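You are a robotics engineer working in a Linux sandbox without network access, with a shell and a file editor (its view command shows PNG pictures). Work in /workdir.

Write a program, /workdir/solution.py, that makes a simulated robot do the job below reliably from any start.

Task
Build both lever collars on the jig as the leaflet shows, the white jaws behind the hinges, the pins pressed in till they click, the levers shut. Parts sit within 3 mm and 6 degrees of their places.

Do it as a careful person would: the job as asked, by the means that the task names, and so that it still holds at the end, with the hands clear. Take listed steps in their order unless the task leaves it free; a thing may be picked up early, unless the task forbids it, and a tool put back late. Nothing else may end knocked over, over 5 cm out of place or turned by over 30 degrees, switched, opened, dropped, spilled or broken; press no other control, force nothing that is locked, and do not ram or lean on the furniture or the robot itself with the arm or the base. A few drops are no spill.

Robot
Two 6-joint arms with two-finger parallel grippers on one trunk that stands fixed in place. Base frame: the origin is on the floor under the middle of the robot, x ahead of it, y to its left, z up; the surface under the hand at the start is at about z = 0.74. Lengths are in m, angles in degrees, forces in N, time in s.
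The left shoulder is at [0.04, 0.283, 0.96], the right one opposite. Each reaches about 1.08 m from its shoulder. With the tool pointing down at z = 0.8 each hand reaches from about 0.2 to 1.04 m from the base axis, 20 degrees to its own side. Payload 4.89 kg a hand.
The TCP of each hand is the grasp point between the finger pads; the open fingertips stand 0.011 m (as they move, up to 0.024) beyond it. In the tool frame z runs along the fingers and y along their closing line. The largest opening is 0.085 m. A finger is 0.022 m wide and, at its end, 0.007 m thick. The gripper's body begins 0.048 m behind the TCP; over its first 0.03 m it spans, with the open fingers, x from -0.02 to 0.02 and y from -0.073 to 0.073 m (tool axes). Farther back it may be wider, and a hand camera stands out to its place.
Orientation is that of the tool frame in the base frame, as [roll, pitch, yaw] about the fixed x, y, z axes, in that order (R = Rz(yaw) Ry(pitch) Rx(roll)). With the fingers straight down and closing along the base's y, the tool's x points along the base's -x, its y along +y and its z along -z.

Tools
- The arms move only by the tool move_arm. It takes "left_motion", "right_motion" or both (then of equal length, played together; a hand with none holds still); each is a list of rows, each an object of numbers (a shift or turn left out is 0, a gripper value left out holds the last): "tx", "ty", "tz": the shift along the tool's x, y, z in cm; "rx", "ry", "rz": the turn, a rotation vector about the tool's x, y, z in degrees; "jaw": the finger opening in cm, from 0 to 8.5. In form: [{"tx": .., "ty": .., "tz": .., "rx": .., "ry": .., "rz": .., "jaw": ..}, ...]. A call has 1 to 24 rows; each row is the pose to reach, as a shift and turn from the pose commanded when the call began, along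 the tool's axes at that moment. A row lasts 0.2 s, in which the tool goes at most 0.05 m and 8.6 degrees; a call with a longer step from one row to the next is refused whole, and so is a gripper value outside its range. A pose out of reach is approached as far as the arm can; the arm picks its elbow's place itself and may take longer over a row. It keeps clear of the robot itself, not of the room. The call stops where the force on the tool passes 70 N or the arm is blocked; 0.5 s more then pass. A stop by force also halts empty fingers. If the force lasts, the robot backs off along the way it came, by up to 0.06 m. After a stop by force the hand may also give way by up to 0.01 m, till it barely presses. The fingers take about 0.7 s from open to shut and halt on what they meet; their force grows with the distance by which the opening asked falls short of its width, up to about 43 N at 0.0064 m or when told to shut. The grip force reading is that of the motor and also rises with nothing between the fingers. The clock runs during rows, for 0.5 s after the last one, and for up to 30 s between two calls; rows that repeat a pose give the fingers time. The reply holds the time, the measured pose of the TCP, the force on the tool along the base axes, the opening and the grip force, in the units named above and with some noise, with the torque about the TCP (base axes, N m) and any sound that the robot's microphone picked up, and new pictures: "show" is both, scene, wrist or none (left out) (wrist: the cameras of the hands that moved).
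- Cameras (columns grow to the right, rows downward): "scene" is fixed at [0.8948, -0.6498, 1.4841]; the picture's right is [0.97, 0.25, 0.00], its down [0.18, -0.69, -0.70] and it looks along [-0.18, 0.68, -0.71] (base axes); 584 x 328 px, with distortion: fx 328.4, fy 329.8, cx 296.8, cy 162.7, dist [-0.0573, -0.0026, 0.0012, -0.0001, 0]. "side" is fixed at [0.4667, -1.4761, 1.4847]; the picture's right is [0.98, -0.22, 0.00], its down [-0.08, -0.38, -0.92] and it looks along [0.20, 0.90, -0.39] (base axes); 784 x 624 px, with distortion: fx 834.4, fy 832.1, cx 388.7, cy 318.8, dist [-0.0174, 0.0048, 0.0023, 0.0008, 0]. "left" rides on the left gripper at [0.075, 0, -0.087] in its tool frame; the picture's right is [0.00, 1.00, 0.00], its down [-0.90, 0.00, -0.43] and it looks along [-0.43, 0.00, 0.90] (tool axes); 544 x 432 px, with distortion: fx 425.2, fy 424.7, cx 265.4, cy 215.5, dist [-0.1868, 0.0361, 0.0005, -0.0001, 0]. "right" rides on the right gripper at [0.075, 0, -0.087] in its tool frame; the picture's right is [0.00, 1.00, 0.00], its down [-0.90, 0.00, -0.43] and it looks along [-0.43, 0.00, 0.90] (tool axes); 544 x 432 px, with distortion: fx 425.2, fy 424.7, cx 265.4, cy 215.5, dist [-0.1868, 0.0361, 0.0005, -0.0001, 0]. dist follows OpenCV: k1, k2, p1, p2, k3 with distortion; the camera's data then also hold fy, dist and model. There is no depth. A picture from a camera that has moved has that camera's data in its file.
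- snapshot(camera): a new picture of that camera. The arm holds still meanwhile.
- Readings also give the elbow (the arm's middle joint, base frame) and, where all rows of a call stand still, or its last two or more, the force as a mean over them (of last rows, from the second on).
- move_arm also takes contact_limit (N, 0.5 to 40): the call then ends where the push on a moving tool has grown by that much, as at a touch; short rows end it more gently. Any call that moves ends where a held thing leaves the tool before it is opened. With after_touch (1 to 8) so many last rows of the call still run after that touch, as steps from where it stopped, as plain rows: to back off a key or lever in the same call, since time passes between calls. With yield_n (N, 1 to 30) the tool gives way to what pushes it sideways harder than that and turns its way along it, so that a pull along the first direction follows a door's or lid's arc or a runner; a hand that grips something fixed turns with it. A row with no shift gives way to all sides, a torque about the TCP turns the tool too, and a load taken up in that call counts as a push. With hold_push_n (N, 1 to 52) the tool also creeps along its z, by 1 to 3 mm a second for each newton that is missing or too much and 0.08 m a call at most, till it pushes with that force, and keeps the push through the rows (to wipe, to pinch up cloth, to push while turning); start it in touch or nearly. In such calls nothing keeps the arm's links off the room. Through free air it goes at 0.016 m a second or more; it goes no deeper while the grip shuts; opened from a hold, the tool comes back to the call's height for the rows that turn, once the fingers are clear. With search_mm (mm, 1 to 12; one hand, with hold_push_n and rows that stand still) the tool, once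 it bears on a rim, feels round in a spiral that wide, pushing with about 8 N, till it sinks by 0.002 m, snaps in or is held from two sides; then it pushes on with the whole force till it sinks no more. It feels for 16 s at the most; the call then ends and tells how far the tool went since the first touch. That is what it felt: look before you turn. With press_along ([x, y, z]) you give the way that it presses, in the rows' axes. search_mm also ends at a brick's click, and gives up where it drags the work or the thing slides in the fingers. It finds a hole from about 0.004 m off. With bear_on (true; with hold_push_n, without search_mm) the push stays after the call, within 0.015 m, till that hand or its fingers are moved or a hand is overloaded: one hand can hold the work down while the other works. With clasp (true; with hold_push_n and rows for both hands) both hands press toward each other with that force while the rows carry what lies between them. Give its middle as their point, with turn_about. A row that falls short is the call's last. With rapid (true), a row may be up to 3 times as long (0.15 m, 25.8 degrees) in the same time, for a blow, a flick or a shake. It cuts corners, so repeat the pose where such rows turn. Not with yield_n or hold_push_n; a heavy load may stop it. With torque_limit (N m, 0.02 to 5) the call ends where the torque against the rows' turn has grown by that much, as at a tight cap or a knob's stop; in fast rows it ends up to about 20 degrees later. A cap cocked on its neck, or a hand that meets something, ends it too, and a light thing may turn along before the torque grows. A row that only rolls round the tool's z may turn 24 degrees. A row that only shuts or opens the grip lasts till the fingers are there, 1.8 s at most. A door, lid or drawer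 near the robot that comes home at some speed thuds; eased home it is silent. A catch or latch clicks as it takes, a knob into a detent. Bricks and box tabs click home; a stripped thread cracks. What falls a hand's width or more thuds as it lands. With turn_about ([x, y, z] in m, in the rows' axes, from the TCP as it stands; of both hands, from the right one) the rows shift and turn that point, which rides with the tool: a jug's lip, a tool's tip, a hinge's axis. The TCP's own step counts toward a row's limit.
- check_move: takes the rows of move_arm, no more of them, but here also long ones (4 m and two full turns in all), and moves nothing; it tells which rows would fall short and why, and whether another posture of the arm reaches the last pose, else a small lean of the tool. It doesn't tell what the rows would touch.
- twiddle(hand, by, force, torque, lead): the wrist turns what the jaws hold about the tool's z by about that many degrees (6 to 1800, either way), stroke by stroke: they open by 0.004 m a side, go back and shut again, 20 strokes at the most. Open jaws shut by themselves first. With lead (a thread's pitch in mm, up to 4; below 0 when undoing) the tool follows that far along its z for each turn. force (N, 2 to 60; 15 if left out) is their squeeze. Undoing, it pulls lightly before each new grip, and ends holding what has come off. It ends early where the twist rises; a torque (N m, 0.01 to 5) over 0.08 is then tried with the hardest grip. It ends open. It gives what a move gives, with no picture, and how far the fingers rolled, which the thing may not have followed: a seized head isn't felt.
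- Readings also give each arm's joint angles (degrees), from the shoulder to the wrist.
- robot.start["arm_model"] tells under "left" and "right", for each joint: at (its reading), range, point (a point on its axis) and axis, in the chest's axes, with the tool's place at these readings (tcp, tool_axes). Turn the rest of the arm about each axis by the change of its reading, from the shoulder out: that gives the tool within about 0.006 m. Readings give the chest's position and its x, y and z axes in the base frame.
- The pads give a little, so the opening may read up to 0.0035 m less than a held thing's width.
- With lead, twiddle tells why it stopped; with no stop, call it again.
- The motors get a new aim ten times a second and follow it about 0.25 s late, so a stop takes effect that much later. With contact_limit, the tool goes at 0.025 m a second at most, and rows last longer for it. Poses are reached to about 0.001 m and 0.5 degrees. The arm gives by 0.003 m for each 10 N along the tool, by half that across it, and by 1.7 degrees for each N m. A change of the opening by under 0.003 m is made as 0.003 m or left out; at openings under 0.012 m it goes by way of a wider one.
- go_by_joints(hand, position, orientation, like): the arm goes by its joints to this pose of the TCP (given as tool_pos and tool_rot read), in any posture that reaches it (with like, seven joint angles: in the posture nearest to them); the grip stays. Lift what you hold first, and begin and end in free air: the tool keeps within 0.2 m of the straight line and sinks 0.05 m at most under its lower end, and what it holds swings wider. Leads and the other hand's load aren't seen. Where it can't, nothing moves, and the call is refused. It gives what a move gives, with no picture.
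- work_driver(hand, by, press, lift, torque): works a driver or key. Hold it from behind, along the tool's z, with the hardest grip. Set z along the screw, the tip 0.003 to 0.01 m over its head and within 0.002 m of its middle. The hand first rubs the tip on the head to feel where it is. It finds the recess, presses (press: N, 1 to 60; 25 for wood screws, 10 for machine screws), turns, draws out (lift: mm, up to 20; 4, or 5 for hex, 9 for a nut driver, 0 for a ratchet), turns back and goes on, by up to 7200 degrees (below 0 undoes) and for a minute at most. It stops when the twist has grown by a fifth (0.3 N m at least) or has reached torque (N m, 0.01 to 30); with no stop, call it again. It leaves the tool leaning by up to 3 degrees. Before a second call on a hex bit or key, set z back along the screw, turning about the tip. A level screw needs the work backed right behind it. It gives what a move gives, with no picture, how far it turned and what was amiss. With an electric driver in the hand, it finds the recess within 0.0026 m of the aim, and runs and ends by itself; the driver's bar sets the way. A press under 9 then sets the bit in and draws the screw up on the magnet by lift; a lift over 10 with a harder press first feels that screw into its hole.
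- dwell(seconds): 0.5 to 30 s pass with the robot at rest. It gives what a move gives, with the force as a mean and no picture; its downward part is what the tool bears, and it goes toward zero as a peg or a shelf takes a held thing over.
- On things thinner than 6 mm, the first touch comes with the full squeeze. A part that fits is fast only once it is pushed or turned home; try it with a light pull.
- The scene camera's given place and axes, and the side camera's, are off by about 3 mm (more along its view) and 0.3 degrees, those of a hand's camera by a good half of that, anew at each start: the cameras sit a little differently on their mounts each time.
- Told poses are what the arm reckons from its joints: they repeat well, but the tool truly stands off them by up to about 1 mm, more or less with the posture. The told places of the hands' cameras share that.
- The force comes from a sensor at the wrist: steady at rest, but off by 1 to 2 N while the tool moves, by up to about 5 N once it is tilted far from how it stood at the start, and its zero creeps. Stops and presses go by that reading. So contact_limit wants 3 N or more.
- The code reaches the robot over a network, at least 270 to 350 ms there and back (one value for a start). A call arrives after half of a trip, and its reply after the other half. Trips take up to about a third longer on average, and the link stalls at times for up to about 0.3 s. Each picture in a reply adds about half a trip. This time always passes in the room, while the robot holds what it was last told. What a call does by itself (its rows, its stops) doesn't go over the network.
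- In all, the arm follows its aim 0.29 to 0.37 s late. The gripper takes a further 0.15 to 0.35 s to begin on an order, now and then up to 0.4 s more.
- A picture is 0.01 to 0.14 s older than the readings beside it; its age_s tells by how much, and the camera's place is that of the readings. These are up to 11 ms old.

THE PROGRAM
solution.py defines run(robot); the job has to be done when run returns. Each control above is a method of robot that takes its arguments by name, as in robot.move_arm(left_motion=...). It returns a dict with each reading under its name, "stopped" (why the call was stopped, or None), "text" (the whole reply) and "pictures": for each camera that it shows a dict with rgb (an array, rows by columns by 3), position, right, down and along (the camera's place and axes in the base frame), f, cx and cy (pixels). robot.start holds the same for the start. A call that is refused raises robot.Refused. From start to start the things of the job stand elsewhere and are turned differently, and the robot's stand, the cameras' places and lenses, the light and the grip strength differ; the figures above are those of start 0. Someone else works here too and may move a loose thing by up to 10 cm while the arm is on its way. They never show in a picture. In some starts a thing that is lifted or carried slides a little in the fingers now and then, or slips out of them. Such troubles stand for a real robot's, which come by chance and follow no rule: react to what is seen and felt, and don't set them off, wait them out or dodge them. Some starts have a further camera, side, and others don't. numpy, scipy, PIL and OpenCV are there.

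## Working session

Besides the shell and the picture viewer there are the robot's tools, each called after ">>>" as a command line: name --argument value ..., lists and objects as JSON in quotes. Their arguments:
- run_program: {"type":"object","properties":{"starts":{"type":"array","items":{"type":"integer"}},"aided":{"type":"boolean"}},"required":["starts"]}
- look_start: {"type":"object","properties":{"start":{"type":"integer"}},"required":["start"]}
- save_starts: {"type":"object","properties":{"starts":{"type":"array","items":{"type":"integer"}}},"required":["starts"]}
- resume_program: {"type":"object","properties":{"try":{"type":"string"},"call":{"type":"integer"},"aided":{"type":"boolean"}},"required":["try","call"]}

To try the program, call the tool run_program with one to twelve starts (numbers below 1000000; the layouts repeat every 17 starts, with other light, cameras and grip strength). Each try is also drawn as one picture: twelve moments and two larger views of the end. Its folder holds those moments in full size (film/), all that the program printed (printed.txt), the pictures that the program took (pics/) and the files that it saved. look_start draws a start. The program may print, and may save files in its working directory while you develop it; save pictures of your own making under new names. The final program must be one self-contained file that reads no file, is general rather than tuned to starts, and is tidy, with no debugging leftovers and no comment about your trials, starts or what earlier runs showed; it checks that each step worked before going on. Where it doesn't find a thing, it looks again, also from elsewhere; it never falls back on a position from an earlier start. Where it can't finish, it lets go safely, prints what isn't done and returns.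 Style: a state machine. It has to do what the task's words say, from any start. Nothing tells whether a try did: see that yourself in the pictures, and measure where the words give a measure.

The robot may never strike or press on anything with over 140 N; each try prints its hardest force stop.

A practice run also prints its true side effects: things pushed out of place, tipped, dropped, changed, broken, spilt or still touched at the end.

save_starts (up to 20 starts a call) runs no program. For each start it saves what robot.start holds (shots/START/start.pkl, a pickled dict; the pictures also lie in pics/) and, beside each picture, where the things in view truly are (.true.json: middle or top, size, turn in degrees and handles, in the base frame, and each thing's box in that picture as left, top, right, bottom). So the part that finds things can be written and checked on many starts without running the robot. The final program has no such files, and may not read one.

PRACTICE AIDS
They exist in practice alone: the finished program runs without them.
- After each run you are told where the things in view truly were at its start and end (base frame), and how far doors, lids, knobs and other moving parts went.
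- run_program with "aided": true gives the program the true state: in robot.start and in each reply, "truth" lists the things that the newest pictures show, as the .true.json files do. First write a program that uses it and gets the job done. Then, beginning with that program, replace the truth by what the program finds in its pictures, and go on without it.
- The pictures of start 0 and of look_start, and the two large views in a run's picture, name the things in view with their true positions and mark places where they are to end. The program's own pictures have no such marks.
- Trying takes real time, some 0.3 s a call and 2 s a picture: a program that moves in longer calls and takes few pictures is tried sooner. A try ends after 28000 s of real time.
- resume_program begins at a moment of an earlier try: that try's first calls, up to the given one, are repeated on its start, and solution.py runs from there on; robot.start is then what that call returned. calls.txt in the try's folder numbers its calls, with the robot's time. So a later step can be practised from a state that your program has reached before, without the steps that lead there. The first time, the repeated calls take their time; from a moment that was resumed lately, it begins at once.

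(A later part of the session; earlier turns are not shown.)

```bash
cd /workdir && cat src/e_world.py src/f_find.py
```

```text
# ----------------------------------------------------------------------------
# What is known of the work place.
# ----------------------------------------------------------------------------

class Part(Thing):
    """A thing of the job.  One that is fitted or held rides on its `base`."""

    def __init__(self, kind, at, known=True):
        self.kind, self.base, self.known, self.views = kind, None, known, []
        super().__init__(kind.shape, at)

    @property
    def at(self):
        return self.local if self.base is None else self.base.at @ self.local

    @at.setter
    def at(self, at):
        self.local = at if self.base is None else inv(self.base.at) @ at

    @property
    def middle(self):
        return apply(self.at, self.kind.middle)

    def ride(self, base):
        at, self.base = self.at, base
        self.at, self.views = at, []


class World:
    """The board, the jig and the parts."""

    def __init__(self, jig):
        self.jig, self.board, self.parts = Part(JIG, jig), Part(BOARD, jig @ inv(JIG_ON_BOARD)), []

    @property
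    def table(self):
        return self.board.at[2, 3] - BOARD_THICKNESS

    def things(self, *but):
        return [p for p in [self.board, self.jig] + self.parts if p.known and p not in but]

    def level(self, points):
        """The height of the table, the board or the jig under each point."""
        heights = np.full(len(points), self.table)
        for plate in (self.board, self.jig):
            within = np.abs(apply(inv(plate.at), points)[:, :2]) < plate.shape.solids[0].corners.max(0)[:2]
            heights[within.all(1) & plate.known] = plate.at[2, 3]
        return heights

    def in_work_area(self, point, margin=0.0):
        x, y, _ = apply(inv(self.board.at), point)
        return -190 - margin < x < 175 + margin and abs(y) < 520 + margin


class Relief:
    """The heights of all that stands about, on a grid of 1 mm."""

    def __init__(self, world, *but):
        centre = world.board.at[:2, 3]
        self.corner, self._grown = centre - (500, 750), {}
        self.heights = np.full((900, 1500), world.table, np.float32)
        self.heights[665:] = world.table + 60 + 0.6 * np.arange(235)[:, None]    # the leaflet's stand and the tray
        self.heights[:, 1310:] = world.table + 900                              # the wall
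        solids = [apply(thing.at, solid.corners) for thing in world.things(*but) for solid in thing.shape.solids]
        for corners in sorted(solids, key=lambda c: c[:, 2].max()):
            hull = cv2.convexHull(np.round((corners[:, 1::-1] - self.corner[::-1]) * 16).astype(np.int32))
            cv2.fillConvexPoly(self.heights, hull, float(corners[:, 2].max()), shift=4)

    def rise(self, points, margin=0):
        """How far the points must be raised to pass over all that is within the margin of them."""
        if margin not in self._grown:
            form = cv2.MORPH_ELLIPSE if margin < 12 else cv2.MORPH_RECT
            self._grown[margin] = cv2.dilate(self.heights, cv2.getStructuringElement(form, (2 * margin + 1,) * 2))
        i, j = (np.clip(points[..., k] - (self.corner[k] - 0.5), 0, n - 1).astype(np.int32)
                for k, n in enumerate(self.heights.shape))
        return (self._grown[margin][i, j] - points[..., 2]).max(-1)


def carried(poses, points):
    """The points at each of many poses."""
    poses = np.asarray(poses, np.float32)
    return np.asarray(points, np.float32) @ poses[..., :3, :3].swapaxes(-1, -2) + poses[..., None, :3, 3]


# ----------------------------------------------------------------------------
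# Finding the parts in the pictures.
# ----------------------------------------------------------------------------

# How far a part may be from a guess: shifts and turns along the base axes.
FREE, UPRIGHT = (5, 5, 5, 7, 7, 10), (4, 4, 0.3, 0.05, 0.05, 8)


def moved(kind, at, v, axes=None):
    """The pose after a shift v[:3] and a turn v[3:] about the part's middle, along these axes or the base's."""
    frame = pose(apply(at, kind.middle), axes)
    return frame @ nudge(v) @ inv(frame) @ at


class Sighting:
    """A part's shape fitted to the views from a guess.  `belief` tells how well it agrees with them (0 to 1)."""

    def __init__(self, kind, guess, views, others, spread, reaches=(8, 5, 3, 2), axes=None):
        middle = apply(guess, kind.middle)
        near = [t for t in others if t.kind in (BOARD, JIG) or np.linalg.norm(t.middle - middle) < kind.radius + 110]
        self.kind, self.at, self.belief, self.shown = kind, guess, 0.0, 0.0
        self.views = [view for view in views if view.inside(view.project(middle), -10)]
        if not self.views:
            return
        self.fit = Fit(lambda v: [(view, view.at, [Thing(kind.shape, moved(kind, guess, v, axes))], near + view.hiding)
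                                  for view in self.views], spread, reaches)
        self.at = moved(kind, guess, self.fit.v, axes)
        self.edges = self.fit.agree[self.fit.outline].sum() / max(self.fit.outline.sum(), 12)
        shares, likenesses = zip(*[colours_on(Thing(kind.shape, self.at), view, near) for view in self.views])
        likenesses = np.concatenate(likenesses)
        self.shown, self.colour = sum(shares), likenesses.sum() / max(len(likenesses), 8)
        self.belief = self.edges * self.colour ** 2


def colours_on(thing, view, others):
    """The share of a thing that a view should show, and how like its stuff the pixels there look."""
    pixels = view.project(apply(thing.at, thing.shape.corners))
    grid = spread_over(pixels.min(0), pixels.max(0), (22, 22))
    grid = grid[thing.cast(view.at[:3, 3], view.rays(grid))[1] == thing.shape.stuffs[0]]
    shown = view.inside(grid) & (cast([thing] + others + view.hiding, view.at[:3, 3], view.rays(grid))[3] == 0)
    x, y = np.round(grid[shown]).astype(int).T
    return shown.sum() / max(len(grid), 1), view.likeness(thing.shape.stuffs[0])[y, x]


def rested(world, kind, at):
    """The pose at rest on a level top that is close to this pose, if there is one."""
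    down = max(kind.downs, key=lambda d: -(at[:3, :3] @ d)[2])
    points = apply(at, kind.skin)
    levels = world.level(points)
    laid = kind.laid(at, down, levels.max())
    distance, angle = np.linalg.norm(apply(laid, kind.middle) - apply(at, kind.middle)), apart(laid, at)[1]
    return laid if distance < 3.5 and angle < 9 and np.mean(levels == levels.max()) > 0.5 else None


def squared(kind, at):
    """A pin's pose with its y level; it looks the same however it is turned about its axis."""
    if kind is not PIN or abs(at[2, 2]) > 0.999:
        return at
    y = unit(cross(at[:3, 2], -Z))
    return pose(at[:3, 3], np.c_[cross(y, at[:3, 2]), y, at[:3, 2]])


def settle(world, kind, guess, views, others):
    """Fits a part in any pose, tries the poses that look alike, and prefers rest on a level top."""
    best = Sighting(kind, guess, views, others, FREE)
    if best.belief > 0.15:
        rivals = [Sighting(kind, best.at @ rival, views, others, FREE, (4, 2)) for rival in kind.rivals]
        best = max([best] + rivals, key=lambda s: s.belief)
        best.belief -= 0.08
        for laid in (rested(world, kind, squared(kind, at)) for at in (best.at, guess)):
            if laid is not None:
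                best = max(best, Sighting(kind, laid, views, others, UPRIGHT, (4, 2.5, 2)), key=lambda s: s.belief)
    best.at = squared(kind, best.at)
    return best


class Clues:
    """The edges in a view that could belong to a kind of part and that the known things don't explain."""

    def __init__(self, view, kind, known, distance):
        self.view, self.power = view, 2 if kind.stuff in (WHITE, STEEL) else 1
        self.scale = view.focal[0] / distance
        covered = view.cover(known + view.hiding, (ORANGE, BLACK, WHITE, FINGER))
        if self.power == 2:
            free = 1 - cv2.dilate(covered | view.wireframe(known), np.ones((5, 5), np.uint8))
            slope = gradient(lightness(view.rgb), 1.0)
            sharp = np.maximum(np.abs(slope) - 1.15 * np.abs(gradient(lightness(view.rgb), 3.0)) - 0.004, 0)
            plain = cv2.dilate(view.likeness(kind.stuff), np.ones((3, 3), np.uint8))
            field = (slope / (np.abs(slope) + 1e-6)) ** 2 * np.tanh(sharp / 0.015) * free * plain
            self.field = 1.5 * ndimage.gaussian_filter(field, 0.55 * self.scale)
        else:
            blur = max(1.2, kind.radius / 18 * self.scale)
            self.field = -gradient(view.likeness(kind.stuff) * (1 - cv2.dilate(covered, np.ones((5, 5), np.uint8))), blur)
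            self.field *= 2.5 * blur
        self.field[[0, -1]] = self.field[:, [0, -1]] = 0

    def any_near(self, point, radius):
        x, y = self.view.project(point)
        box = np.clip(np.array([y, y, x, x]) + np.array([-1, 1, -1, 1]) * radius * self.scale, 0, None).astype(int)
        return np.sum(np.abs(self.field[box[0]:box[1], box[2]:box[3]]) > 0.3) > 30

    def votes(self, thing, middle, shifts):
        """How well the thing's outline meets the edges, for each shift of it."""
        pixels, outward, length = outline(self.view, thing)
        offsets = self.view.project(middle + shifts) - self.view.project(middle)
        x, y = (np.clip(pixels[:, k] + offsets[:, k, None] + 0.5, 0, self.view.size[k] - 1).astype(np.int32) for k in (0, 1))
        return ((self.field[y, x] @ outward.conj() ** self.power).real - 0.15 * len(pixels)) * length / self.scale


def outline(view, thing, size=160, every=6):
    """Pixels on a thing's outline, the outward direction at each, and the length that each stands for."""
    pixels = view.project(apply(thing.at, thing.shape.corners))
    zoom = (size - 4) / np.ptp(pixels, axis=0).max()
    corner = pixels.min(0) - 2 / zoom
    points = np.round((pixels - corner) * zoom).astype(np.int32)
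    mask = np.zeros((size, size), np.uint8)
    for own in np.split(points, np.cumsum([len(s.corners) for s in thing.shape.solids])[:-1]):
        cv2.fillConvexPoly(mask, cv2.convexHull(own), 1)
    loops = [c[:, 0] @ (1, 1j) for c in cv2.findContours(mask, cv2.RETR_LIST, cv2.CHAIN_APPROX_NONE)[0] if len(c) > 20]
    at = np.concatenate([loop[::every] for loop in loops])
    chord = np.concatenate([(np.roll(loop, -every // 2) - np.roll(loop, every // 2))[::every] for loop in loops])
    return np.c_[at.real, at.imag] / zoom + corner, 1j * chord / (np.abs(chord) + 1e-6), np.abs(chord).mean() / zoom


def gradient(image, blur):
    """The slope of a picture as complex numbers."""
    dy, dx = np.gradient(cv2.GaussianBlur(image.astype(np.float32), (0, 0), blur))
    return dx + 1j * dy


def guesses(world, kind, clues, spots, reach, rests):
    """The most promising poses of a part within reach of the spots: at rest on a level top, or tilted from there."""
    def best_shifted(at, shifts):
        middle = apply(at, kind.middle)
        votes = sum((c.votes(Thing(kind.shape, at), middle, shifts) for c in clues if c.any_near(middle, reach)),
                    np.zeros(len(shifts)))
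        return votes.max(), pose(shifts[votes.argmax()]) @ at

    def distinct(found, count):
        chosen = []
        for votes, at in sorted(found, key=lambda f: -f[0]):
            if votes > 0 and len(chosen) < count and all(np.any(np.array(apart(at, other)) > (kind.radius / 2, 25))
                                                         for _, other in chosen):
                chosen.append((votes, at))
        return chosen

    step, found = kind.radius / 14, []
    for rest in rests:
        at_rest = []
        for spot in spots:
            levels = world.level(spot + spread_over((-1, -1, 0), (1, 1, 0), (5, 5, 1)) * (reach + kind.radius / 2))
            shifts = spread_over((-reach, -reach, 0), (reach, reach, np.ptp(levels)),
                                 (int(2 * reach / step) + 1,) * 2 + (int(np.ptp(levels) / 5) + 1,))
            at_rest += [best_shifted(shift(*spot[:2], levels.min()) @ turn(Z, yaw) @ rest, shifts)
                        for yaw in range(0, 360, 10)]
        found += distinct(at_rest, 12 // len(rests))
    shifts = spread_over((-2 * step,) * 3, (2 * step,) * 3, (7, 7, 5))
    turns = np.c_[np.zeros((6, 3)), np.r_[np.eye(3), -np.eye(3)]]
    climbed = []
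    for votes, at in found:
        for angle in (14, 14, 7, 7):
            tilted = [best_shifted(moved(kind, at, v * angle), shifts) for v in turns]
            better = max(tilted, key=lambda f: f[0])
            votes, at = better if better[0] > 1.08 * votes else (votes, at)
        climbed.append((votes, at))
    return [at for _, at in distinct(climbed, 7)]


def plausible(world, relief, kind, at):
    """Whether a part could be at this pose: borne by something, and inside of nothing."""
    points = apply(at, kind.skin)
    return (world.in_work_area(points.mean(0)) and relief.rise(points, 2) > -5 and points[:, 2].min() > world.table - 4
            and all(np.mean(thing.gap(points) < -2.5) < 0.03 for thing in world.things()))


def search(world, kind, views, around, radius):
    """The best sighting of a part of this kind, other than the known ones, within the radius of a point."""
    known, relief, reach = world.things(), Relief(world), 0.5 * kind.radius + 14
    clues = [Clues(view, kind, known, np.linalg.norm(view.at[:3, 3] - around)) for view in views]
    steps = np.arange(-20, 21) * 2 * reach
    spots = [np.r_[around[:2] + (x, y), world.board.at[2, 3]] for x in steps for y in steps if np.hypot(x, y) < radius + reach]
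    spots = [spot for spot in spots if world.in_work_area(spot, reach) and any(c.any_near(spot, 1.5 * reach) for c in clues)]
    best = None
    for rests, enough in ((kind.rests[:kind.likely], 0.3), (kind.rests[kind.likely:], 0.55)):
        for guess in guesses(world, kind, clues, spots, reach, rests):
            sighting = settle(world, kind, guess, views, known)
            if (sighting.shown > 0.7 and sighting.belief > max(enough, best.belief if best else 0)
                    and plausible(world, relief, kind, sighting.at)):
                best = sighting
        if best and best.belief > 0.5:
            break
    return best


def jig_guesses(view):
    """Poses of the jig that blue patches in a view suggest."""
    count, labels, stats, _ = cv2.connectedComponentsWithStats((view.likeness(BLUE) > 0.5).astype(np.uint8))
    for k in np.flatnonzero(stats[1:, cv2.CC_STAT_AREA] > 250) + 1:
        points = view.on_level(np.argwhere(labels == k)[:, ::-1], TABLE + BOARD_THICKNESS + JIG_THICKNESS)
        centre, (width, length), angle = cv2.minAreaRect(points[:, :2].astype(np.float32))
        if 40 < min(width, length) < 160 and max(width, length) < 290 and 400 < centre[0] < 1050 and abs(centre[1]) < 600:
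            yaw = (angle + 90 * (width > length) + 90) % 180 - 90
            yield shift(*centre, points[0, 2]) @ turn(Z, yaw)


def sight_jig(views, others=()):
    """The best sighting of the jig in these views, if any."""
    sightings = [Sighting(JIG, guess, [view], others, (15, 15, 0.3, 0.05, 0.05, 8), (14, 9, 5, 3))
                 for view in views for guess in jig_guesses(view)]
    return max(sightings, key=lambda s: s.belief * s.shown, default=None)


def calibrate(views, jig, others):
    """How a hand's camera truly sits and where the jig is, from views of the jig between the open fingers."""
    opening = np.mean([view.opening for view in views])
    h, t = opening / 2, fingertip(opening)
    links = [((-11, h + 7, t - 40), (13, h + 20, t - 11)), ((-20, h - 3, t - 60), (20, h + 31, t - 36))]
    pads, links = finger_shape(opening), box_shape(FINGER, mirrored(links))

    def jig_at(v):
        return jig @ nudge(np.r_[v[6:9], 0, 0, v[9]])

    def scenes(v):
        return [scene for view in views for camera in [view.at @ nudge(v[:6])] for scene in (
            (view, camera, [Thing(JIG.shape, jig_at(v))], others + view.hiding),
            (view, camera, [Thing(pads, view.tool)], [Thing(links, view.tool)]))]

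    fit = Fit(scenes, (1.8, 1.8, 3, 0.2, 0.2, 0.2, 5, 5, 2, 2), (12, 8, 5, 3, 2))
    return fit.v[:6], jig_at(fit.v), fit.score
```

```bash
cd /workdir && cat src/g_plan.py src/h_job.py
```

```text
# ----------------------------------------------------------------------------
# Planning: which hand takes a part how, and from where to look.
# ----------------------------------------------------------------------------

OPEN_GRIPPER, SHUT_GRIPPER = Gripper(85, 85), Gripper(0, 0)
REGRASP = 7.0    # the cost of setting a part down and taking it anew


def effort(hand, tools, gripper, relief):
    """A cost for each of these tool poses: low if easy and clear, infinite if out of reach or in collision."""
    lean = np.degrees(np.arccos(np.clip(-tools[:, 2, 2], -1, 1)))
    cost = np.where((lean < 76) & (np.abs(tools[:, 2, 1]) < 0.42), (lean / 28) ** 2, np.inf)
    rows = np.flatnonzero(np.isfinite(cost))
    posture = Posture(hand, tools[rows])
    cost[rows] += np.maximum(posture.strain, Posture(hand, shift(z=55) @ tools[rows]).strain)
    cost[rows[relief.rise(posture.joints, 60) > -62]] = np.inf
    for points, margins in ((gripper.fingers, ((0, 0.6, np.inf), (2, 0.6, 2.0), (5, 2.0, 0.7))),
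                            (gripper.body, ((7, 3.0, np.inf), (7, 12.0, 1.0)))):
        rows = np.flatnonzero(np.isfinite(cost))
        for chunk in np.array_split(rows, len(rows) // 1500 + 1):
            placed = carried(tools[chunk], points)
            for sideways, above, penalty in margins:
                cost[chunk[relief.rise(placed, sideways) > -above]] += penalty
    return cost


def easiest(hands, tools, gripper, relief, extra=0.0):
    """The hand that takes one of these poses most easily, and which one.  `tools` may be paths of poses."""
    tools = np.asarray(tools).reshape(len(tools), -1, 4, 4)
    costs = np.array([np.max([effort(hand, T, gripper, relief) for T in tools.swapaxes(0, 1)], 0) + extra + hand.parked
                      + np.abs(Posture(hand, tools[:, 0]).roll - Posture(hand, hand.aim).roll) / 200 for hand in hands])
    h, k = np.unravel_index(costs.argmin(), costs.shape)
    if not np.isfinite(costs[h, k]):
        raise Trouble("no hand can get there")
    return hands[h], k


def vantage(hands, world, points, distance, earlier=()):
    """A hand and its pose for a clear look at these points, from another side than the earlier views."""
    target, tools, extra = points.mean(0), [], []
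    for yaw, tilt in itertools.product(range(-180, 180, 20), (0, -15, 15, 30)):
        tool = turn(Z, yaw) @ turn(Y, -tilt) @ DOWN
        camera = tool @ CAMERA
        sight = camera[:3, :3] @ unit((0, -0.08, 1))
        eye = target - distance * sight
        others = [t for t in world.things() if t.gap(points).min() > -1] if len(points) > 1 else []
        hidden = cast(others, eye, unit(points - eye))[0] < np.linalg.norm(points - eye, axis=1) - 3
        seen = sum(np.exp(-(angle_between(sight, target - view.at[:3, 3]) / 35) ** 2) for view in earlier)
        tools.append(pose(eye - camera[:3, 3]) @ tool)
        extra.append(6 * hidden.mean() + 4 * seen)
    hand, k = easiest(hands, tools, OPEN_GRIPPER, Relief(world), np.array(extra))
    return hand, tools[k]


def free_spots(world, relief, kind, near):
    """A few places on the board with room for a part, spread out and near these points."""
    x, y = 130 - 0.7 * kind.radius, 350 - kind.radius
    grid = apply(world.board.at, spread_over((-x, -y, 0), (x, y, 0), (13, 41, 1)))
    cramped = sum(relief.rise(grid[:, None], int(kind.radius) + room) > 1 for room in (4, 18, 32))
    costs = np.where(cramped == 3, np.inf, cramped) + sum(np.linalg.norm(grid - point, axis=1) for point in near) / 200
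    spots = []
    for k in np.argsort(costs):
        if np.isfinite(costs[k]) and len(spots) < 5 and all(np.linalg.norm(grid[k] - s) > 70 for s, _ in spots):
            spots.append((grid[k], costs[k]))
    return spots


class Leg:
    """The cheapest next move of a part toward its seat: there, or to a place where it is taken anew.

    `stations` are the poses of the part, near its seat, at which the gripper must be clear.  `spin` turns
    the part onto itself at the start, `goal_spin` at the goal; `via` is None if the move ends at the seat.
    """

    def __init__(self, world, hands, part, stations, relay=False, whim=0.0):
        self.part, self.kind, self.relief = part, part.kind, Relief(world, part)
        self.ways = [(hand, grip) for hand in hands for grip in part.kind.grips]
        columns = [(hand, grip, tool) for hand, grip in self.ways for tool in grip.tools]
        grasp = np.concatenate([grip.costs + 0.5 * hand.parked for hand, grip in self.ways])
        grasp += whim * np.random.default_rng().random(len(grasp))
        exact = np.array([grip.exact for _, grip, _ in columns])
        start, spins = self.efforts([part.at], exact | relay)
        goal, goal_spins = self.efforts(stations, exact & (np.isfinite(start) | relay))
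        onward, vias = goal, [None] * len(goal)
        if relay:
            onward, vias = self.relays(world, grasp, goal, stations[0])
        k = np.argmin(start + grasp + onward)
        self.cost, self.via = (start + grasp + onward)[k], vias[k]
        self.hand, self.grip, self.tool = columns[k]
        self.spin, self.goal_spin = part.kind.alike[spins[k]], part.kind.alike[goal_spins[k]]

    def efforts(self, poses, wanted):
        """For each wanted grasp: the effort to hold the part at all these poses, and the best turn onto itself."""
        alike = np.array(self.kind.alike)
        costs, first = np.full((len(alike), len(wanted)), np.inf), 0
        for hand, grip in self.ways:
            rows = np.flatnonzero(wanted[first:first + len(grip.tools)])
            tools = (alike[:, None] @ grip.tools[rows]).reshape(-1, 4, 4)
            worst = np.max([effort(hand, at @ tools, grip.gripper, self.relief) for at in poses], 0)
            costs[:, first + rows] = worst.reshape(len(alike), -1)
            first += len(grip.tools)
        return costs.min(0), costs.argmin(0)

    def relays(self, world, grasp, goal, seat):
        """For each grasp: the least cost from taking the part so to its seat, with up to two stops, and the first stop."""
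        stops, fares = [], []
        for spot, cost in free_spots(world, self.relief, self.kind, (self.part.middle, seat[:3, 3])):
            for rest, yaw in itertools.product(self.kind.rests[:self.kind.likely], range(0, 360, 30)):
                stops.append(pose(spot) @ turn(Z, yaw) @ rest)
                fares.append(REGRASP + cost)
        if not stops:
            return goal, [None] * len(goal)
        there, spins = map(np.array, zip(*[self.efforts([at], np.isfinite(grasp)) for at in stops]))
        onward = goal
        for _ in range(2):
            through = there + (np.array(fares) + (there + grasp + onward).min(1))[:, None]
            onward = np.minimum(goal, through.min(0))
        return onward, [None if goal[k] <= through[m, k] else stops[m] @ self.kind.alike[spins[m, k]]
                        for k, m in enumerate(through.argmin(0))]


# ----------------------------------------------------------------------------
# The job, as a state machine.
# ----------------------------------------------------------------------------

LEVER_OPEN = turn(Z, -12)                        # how a lever stands until it is pinned
LEVER_BESIDE = shift(0.5, 19.5) @ turn(Z, -38)   # on the rib, before it slides between the lugs
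# Heights over the seat: where a part enters, where it is surely in, where it is let go; and a step of search.
ENTRIES = {RING: (5, 2.7, -2, 1.4), PAD: (31, 25, 17, 0.7), JAW: (31, 25, 17, 0.7), PIN: (35, 25, 17, 1.3)}
SEARCH_PATTERN = np.r_[[(0, 0), (0, 0)], circle(1, 4), circle(1.7, 6, 45)]
TRIES_PER_STEP = 10


def note(*words):
    print(*words)


class Step:
    """One item of the leaflet: a part of some kind goes to its seat on the jig or on the ring of an earlier step."""

    def __init__(self, name, kind, local, on, shut=None):
        self.name, self.kind, self.local, self.on, self.shut = name, kind, local, on, shut
        self.part, self.done, self.failures = None, False, 0

    @property
    def base(self):
        return self.on.part if isinstance(self.on, Step) else self.on

    @property
    def seat(self):
        return self.base.at @ self.local

    def error(self, at):
        """Shift and turn from the seat to a part's pose."""
        return min((difference(self.seat, at @ spin) for spin in self.kind.alike), key=lambda v: np.abs(v[3:]).sum())

    def engaged(self, part):
        """Whether the part is in its seat already, so that it can only be set right there."""
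        v = self.error(part.at)
        reach = {RING: 3, LEVER: 17}.get(self.kind, 0)
        return np.hypot(*v[:2]) < reach and abs(v[2]) < 2.5 and np.hypot(*v[3:5]) < 6 and -60 < v[5] < 15

    def stations(self, part):
        if self.kind is LEVER:
            return [self.seat @ LEVER_OPEN] + [self.seat @ LEVER_BESIDE] * (not self.engaged(part))
        return [self.seat @ shift(z=max(ENTRIES[self.kind][2], 0))]


def leaflet(jig):
    rings = [Step(f"ring {k + 1}", RING, boss, jig) for k, boss in enumerate(BOSSES)]
    jaws = [Step(f"jaw in {ring.name}", JAW, SLOTS[0], ring) for ring in rings]
    pads = [Step(f"pad {k} in {ring.name}", PAD, SLOTS[k], ring) for ring in rings for k in (1, 2, 3)]
    levers = [Step(f"lever of {ring.name}", LEVER, HINGE @ shift(z=LEDGE_HEIGHT), ring) for ring in rings]
    pins = [Step(f"pin of {ring.name}", PIN, HINGE @ shift(z=1), ring) for ring in rings]
    shuts = [Step(f"shutting the {lever.name}", LEVER, lever.local, lever.on, shut=lever) for lever in levers]
    return rings + jaws + pads + levers + pins + shuts


class Job:
    """Each state is a method that returns the next one."""

    def __init__(self, robot):
        self.link = Link(robot)
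        self.hands = self.left, self.right = Hand(self.link, "left"), Hand(self.link, "right")
        self.world = self.step = self.leg = self.held = None
        self.hand, self.steps, self.troubles, self.inspections = self.right, [], 0, 0

    def run(self):
        state = self.find_jig
        while state:
            try:
                state = state()
            except (Trouble, self.link.robot.Refused) as trouble:
                note("trouble:", trouble)
                self.troubles += 1
                if self.step:
                    self.step.failures += 1
                state = self.recover if self.troubles < 80 and state != self.finish else None
        undone = [step.name for step in self.steps if not step.done]
        print("not done: " + ", ".join(undone or ["the whole job"]) if undone or not self.steps else "both collars are built")

    # -- moving and looking ---------------------------------------------------

    def go(self, *goals, **options):
        stopped = self.hand.move(*goals, **options)
        if stopped:
            raise Trouble(stopped)

    def feel(self, goal, limit=4.0, step=2.0):
        """Goes slowly toward a goal.  Tells whether a touch ended the move."""
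        stopped = self.hand.move(goal, step=step, swing=2.5, contact_limit=limit)
        self.check_hold()
        return bool(stopped)

    def check_hold(self):
        if self.held and self.hand.opening < self.leg.grip.width - 4:
            raise Trouble(f"the {self.held.kind.name} has left the fingers")

    def tool_for(self, at):
        """The tool's pose with the held part at this pose."""
        return at @ inv(self.held.local)

    def clear_level(self, tools, jaw=None):
        """The lowest height of the tool at which it passes over everything with these poses."""
        gripper = Gripper(*sorted((self.hand.opening, self.hand.opening if jaw is None else jaw)))
        points = np.r_[gripper.fingers, gripper.body]
        if self.held:
            points = np.r_[points, apply(self.held.local, self.held.kind.skin[::3])]
        relief, tools = Relief(self.world, self.held), np.array(tools)
        rise = np.maximum(relief.rise(carried(tools, points), 10) + (14 if self.held else 9),
                          relief.rise(Posture(self.hand, tools).joints, 60) + 65)
        return (tools[:, 2, 3] + rise).max()

    def travel(self, goal, jaw=None):
        """Rises as far as needed, crosses over, and comes down to the goal."""
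        hand = self.hand
        level = self.clear_level([hand.aim] + hand.between(hand.aim, goal, 10, 4), jaw) if self.world else 950
        if level > hand.aim[2, 3] + 1:
            self.go(raised(hand.aim, level), step=25)
        for _ in range(3):
            self.go(raised(goal, level), jaw=jaw, step=30 if self.held else 45)
            self.check_hold()
            if apart(hand.aim, raised(goal, level))[0] < 1.5:
                break
        if level > goal[2, 3] + 0.5:
            self.go(goal, step=15)
        hand.parked = False
        if np.any(np.array(apart(hand.aim, goal)) > (3, 1.5)):
            raise Trouble("the arm fell short")

    def park(self):
        if not self.hand.parked:
            self.travel(upright((520, 420 * self.hand.side, 1020)), 85)
            self.hand.parked = True

    def use(self, hand):
        """Only one hand is over the work at a time."""
        if hand is not self.hand:
            self.park()
            self.hand = hand

    def views_of(self, points, distance, count, hands=None, earlier=()):
        """Looks at these points from several sides, all with one hand."""
        views = []
        for _ in range(count):
            hand, tool = vantage(hands or self.hands, self.world, np.reshape(points, (-1, 3)), distance, [*earlier, *views])
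            self.use(hand)
            self.travel(tool, 85)
            views.append(hand.look())
            hands = [hand]
        return views

    def look_from_above(self, height=45):
        """Rises from where the tool is, opens the fingers and looks."""
        aim = self.hand.aim
        self.go(raised(aim, max(aim[2, 3] + height, self.clear_level([aim], 85))), step=15)
        return self.hand.look(85)

    def sight(self, part, views, spread, guess=None, **options):
        return Sighting(part.kind, part.at if guess is None else guess, views, self.world.things(part), spread, **options)

    def refresh_base(self, views):
        """Measures anew where the jig and the step's ring stand."""
        jig, base = self.world.jig, self.step.base
        for part in dict.fromkeys((jig, base)):
            sighting = self.sight(part, views, (2, 2, 0.4, 0.05, 0.05, 0.5 if part is jig else 4), reaches=(12, 7, 4, 2.5, 2))
            if sighting.belief > 0.3:
                part.at = sighting.at
            elif part is base:
                jig.known = False
                raise Trouble(f"the {part.kind.name} is not where it was")

    def refresh_held(self, view):
        """Measures where the held part sits in the fingers; it may have slid down."""
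        part, closing = self.held, self.hand.tool[:3, 1]
        level = unit(cross(closing, Z))
        turned = np.linalg.norm(cross(self.hand.tool[2, :3], self.picked_at[2, :3]))
        spread = (0.5 + 2 * turned, 0.3, 2, 0.5, 2, 2.5 if part.kind is LEVER else 0.7)
        tries = [self.sight(part, [view], spread, shift(z=-slide) @ part.at, reaches=(6, 3, 2), axes=np.c_[level, cross(Z, level), Z])
                 for slide in (0, 3.5, 7, 10.5)]
        best = max(tries, key=lambda s: s.belief - 0.008 * apart(s.at, part.at)[0])
        if best.belief > 0.25:
            part.at = best.at

    def let_go(self):
        part, self.held = self.held, None
        part.ride(None)
        self.hand.grip(self.leg.grip.opening)

    # -- states: getting to know the work place -------------------------------

    def find_jig(self):
        """Looks for the jig in the first pictures, and then from above, sweeping the table if need be."""
        for hand in self.hands:
            self.hand = hand
            self.park()
        first = sight_jig([View(picture) for picture in self.link.robot.start["pictures"].values()])
        places = [(x, y) for x in (720, 860) for y in (-100, 150, -350, 400)]
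        for x, y in ([first.at[:2, 3]] if first else []) + places:
            self.use(self.left if y > 100 else self.right)
            self.travel(upright((min(x - 110, 700), y, 1030)), 85)
            jig = sight_jig([self.hand.look()])
            if jig and jig.belief > 0.35 and jig.shown > 0.6:
                self.world = World(jig.at)
                self.steps = leaflet(self.world.jig)
                return self.survey
        return self.finish

    def survey(self):
        """Calibrates both hand cameras on the jig, and looks over both ends of the board."""
        world, views = self.world, {}
        for hand in (self.right, self.left):
            hand.mount = np.zeros(6)
            near = self.views_of(apply(world.jig.at, (0, 25 * hand.side, 0)), 210, 3, [hand])
            hand.mount, world.jig.at, score = calibrate(near, world.jig.at, [])
            if score < 0.45:
                raise Trouble("the jig can't be measured")
            places = [(0, -245)] if hand is self.right else [(0, 210), (0, 370)]
            views[hand] = [view for x, y in places for view in self.views_of(apply(world.board.at, (x, y, 0)), 320, 2, [hand])]
        world.board.at = world.jig.at @ inv(JIG_ON_BOARD)
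        board = self.sight(world.board, views[self.right] + views[self.left], (5, 5, 0.2, 0.02, 0.02, 2))
        world.board.at = board.at
        world.parts = []
        for place in RACK_PLACES:
            self.add([PAD, JAW], world.board.at @ place, views[self.right], (1.5, 4, 0.3, 0.05, 0.05, 2))
        for x, y in HOLDERS:
            self.add([PIN], world.board.at @ shift(x, y), views[self.right], (1, 1, 0.3, 0.05, 0.05, 0.05))
        for kind, count, home in ((RING, 2, (0, 290)), (LEVER, 2, (0, 290)), (JAW, 2, (-56, -245)), (PAD, 6, (-56, -245)),
                                  (PIN, 2, (50, -235))):
            for _ in range(count - sum(part.kind is kind for part in world.parts)):
                part = Part(kind, world.board.at @ shift(*home), known=False)
                world.parts.append(part)
                sighting = search(world, kind, views[self.left], part.middle, 250) if home[1] > 0 else None
                if sighting:
                    part.at, part.known = sighting.at, sighting.belief > 0.5 and sighting.at[2, 2] > 0.999
                    part.glimpsed = True
        return self.locate

    def add(self, kinds, at, views, spread):
        """Takes note of the part that stands at this place of a rack or holder, if one does."""
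        best = max((Sighting(kind, at, views, self.world.things(), spread, (5, 3, 2)) for kind in kinds), key=lambda s: s.belief)
        if best.belief > 0.2:
            self.world.parts.append(Part(best.kind, best.at))

    def locate(self):
        """Finds the jig and every part whose place isn't known."""
        world = self.world
        if not world.jig.known:
            jig = sight_jig(self.views_of(world.jig.at[:3, 3], 380, 2), [p for p in world.parts if p.known and not p.base])
            if not jig or jig.belief < 0.2:
                raise Trouble("the jig can't be seen")
            world.jig.at, world.jig.known = jig.at, True
        for part in list(world.parts):
            if not part.known and not self.hunt(part):
                note(f"a {part.kind.name} can't be found")
                world.parts.remove(part)
        return self.choose

    def hunt(self, part):
        """Looks for a part ever farther from where it was, and makes sure of it from close by."""
        world, kind, last = self.world, part.kind, part.middle * (1, 1, 0) + (0, 0, self.world.board.at[2, 3])
        far = 340 if kind in (RING, LEVER) else 270
        around = [last + 170 * flat(angle) for angle in range(90, 450, 60)]
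        board = sorted(apply(world.board.at, spread_over((-80, -400, 0), (80, 400, 0), (2, 5, 1))),
                       key=lambda p: np.linalg.norm(p - last))
        if part.glimpsed and self.examine(part):
            return True
        earlier = []
        for centre in [last, last] + [p for p in around + board if world.in_work_area(p)]:
            try:
                views = self.views_of(centre, far, 2, earlier=earlier[-2:])
            except Trouble:
                continue
            earlier += views
            sighting = search(world, kind, views, centre, 0.5 * far)
            if sighting:
                part.at = sighting.at
                if self.examine(part):
                    return True
        return False

    def examine(self, part):
        part.glimpsed = False
        points = apply(part.at, part.kind.skin[::len(part.kind.skin) // 25])
        views = self.views_of(points, 150 + part.kind.radius, 3)
        sighting = search(self.world, part.kind, views, part.middle, 25)
        if sighting:
            part.at, part.known = sighting.at, True
        return part.known

    # -- states: fitting one part ---------------------------------------------

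    def choose(self):
        """Takes the next step of the leaflet that can be done."""
        def possible(step):
            needed = [s for s in (step.on, step.shut) if isinstance(s, Step)]
            return (not step.done and step.failures < TRIES_PER_STEP and all(s.done for s in needed)
                    and (step.shut or step.part or self.loose(step.kind)))

        self.step = step = next(filter(possible, self.steps), None)
        if not step:
            return self.inspect
        note("step:", step.name)
        if step.shut:
            return self.shut
        return self.check_again if step.part else self.plan

    def loose(self, kind):
        return [p for p in self.world.parts if p.kind is kind and not any(step.part is p for step in self.steps)]

    def plan(self):
        step = self.step
        parts = [step.part] if step.part else self.loose(step.kind)
        parts = [p for p in parts if step.engaged(p)] or parts
        whim = 0.7 * max(step.failures - 1, 0)
        legs = [Leg(self.world, self.hands, part, step.stations(part), whim=whim) for part in parts]
        self.leg = min(legs, key=lambda leg: leg.cost + np.linalg.norm(leg.part.middle - step.seat[:3, 3]) / 300)
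        if self.leg.cost > REGRASP + 4 and not step.engaged(self.leg.part):
            self.leg = min((Leg(self.world, self.hands, part, step.stations(part), True, whim) for part in parts[:2]),
                           key=lambda leg: leg.cost)
        if not np.isfinite(self.leg.cost):
            self.leg.part.known, self.leg.part.glimpsed = bool(step.part), True
            raise Trouble(f"no way to take the {step.kind.name}")
        return self.approach

    def approach(self):
        """Hovers over the part and measures its place once more."""
        leg, part = self.leg, self.leg.part
        self.use(leg.hand)
        tool = part.at @ leg.spin @ leg.tool
        self.travel(raised(tool, max(tool[2, 3] + 50, self.clear_level([tool], 85))), 85)
        views, spread = [self.hand.look()], (2, 2, 0.3, 0.2, 0.2, 0.05 if part.kind is PIN and part.at[2, 2] > 0.99 else 4)
        sighting = self.sight(part, views, spread, reaches=(10, 6, 3, 2))
        if part.kind in (PAD, JAW):
            turned = self.sight(part, views, spread, sighting.at @ part.kind.rivals[0], reaches=(4, 2))
            sighting = turned if turned.belief > sighting.belief + 0.15 and abs(part.at[2, 2]) > 0.9 else sighting
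        if sighting.belief < 0.25:
            part.known = False
            raise Trouble(f"the {part.kind.name} is not where it was")
        change, part.at = apart(part.at, sighting.at), sighting.at
        return self.pick if change[0] < 4 and change[1] < 10 else self.plan

    def pick(self):
        leg, part, hand = self.leg, self.leg.part, self.hand
        tool = part.at @ leg.spin @ leg.tool
        closing = tool[:3, 1]
        up = unit(Z - closing * closing[2])
        top = np.max(apply(part.at, part.shape.corners) @ up)
        over = max(top - apply(tool, leg.grip.gripper.fingers).dot(up).min() + 4, 8)
        self.go(pose(up * max(hand.aim[2, 3] - tool[2, 3], over)) @ tool, jaw=leg.grip.opening)
        touched = self.feel(pose(up * over) @ tool, 5, 5) or self.feel(tool, 4, 3)
        if touched and apart(hand.tool, tool)[0] < 2.5:
            self.go(shift(z=0.7) @ hand.tool)
        elif touched:
            part.known, part.glimpsed = False, True
            raise Trouble(f"the fingers met something on the way to the {part.kind.name}")
        if abs(hand.grip(0) - leg.grip.width) > 3:
            hand.grip(leg.grip.opening)
            part.known, part.glimpsed = False, True
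            raise Trouble(f"the fingers missed the {part.kind.name}")
        engaged = self.step.engaged(part)
        self.held, self.picked_at = part, hand.tool
        part.at = part.at @ leg.spin
        part.ride(hand)
        squeezed = difference(inv(leg.tool), part.local) * np.abs(np.r_[leg.tool[:3, 1], 0, 0, 0])
        part.local = part.local @ nudge(-squeezed)
        if engaged:
            return self.align
        return self.set_down if leg.via is not None else self.slide_in if part.kind is LEVER else self.insert

    def set_down(self):
        """Stands the part where it can be taken in a better way."""
        part, via = self.held, self.leg.via
        self.travel(self.tool_for(shift(z=14) @ via))
        self.refresh_held(self.hand.look())
        self.go(self.tool_for(shift(z=8) @ via))
        if self.feel(self.tool_for(shift(z=-4) @ via), 3.5, 1.5):
            self.go(shift(z=0.3) @ self.hand.tool)
        self.let_go()
        sighting = self.sight(part, [self.look_from_above()], UPRIGHT, via, reaches=(12, 7, 4, 2))
        part.at, part.known, part.glimpsed = sighting.at, sighting.belief > 0.45, True
        return self.locate

    def insert(self):
        """Lowers a ring, pad, jaw or pin straight into its seat, trying round about if it is blocked."""
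        step, part = self.step, self.held
        mouth, inside, release, pitch = ENTRIES[part.kind]

        def tool_at(height, offset=(0, 0)):
            return self.tool_for(step.seat @ shift(*offset, height) @ self.leg.goal_spin)

        self.travel(tool_at(mouth + 12))
        for attempt, offset in enumerate(pitch * SEARCH_PATTERN):
            if attempt in (0, 1, 6):
                view = self.hand.look()
                self.refresh_base([view])
                self.refresh_held(view)
            self.go(tool_at(mouth + 4, offset), step=8)
            touched = self.feel(tool_at(release, offset), 5)
            height = step.error(part.at)[2]
            if height < inside:
                break
            if touched and abs(height - mouth) < 3:
                part.at = shift(z=mouth - height) @ part.at
            self.go(tool_at(mouth + 4, offset), step=8)
        else:
            raise Trouble(f"the {part.kind.name} doesn't go in")
        if touched and part.kind is RING:
            self.go(shift(z=0.3) @ self.hand.tool)
        self.let_go()
        step.part = part
        return self.check

    def slide_in(self):
        """Stands a lever's barrel on the rib beside the lugs, and slides it in between them."""
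        step, hand = self.step, self.hand
        self.travel(self.tool_for(step.seat @ shift(z=14) @ LEVER_BESIDE @ shift(0, 0, 0)))
        return self.align
```

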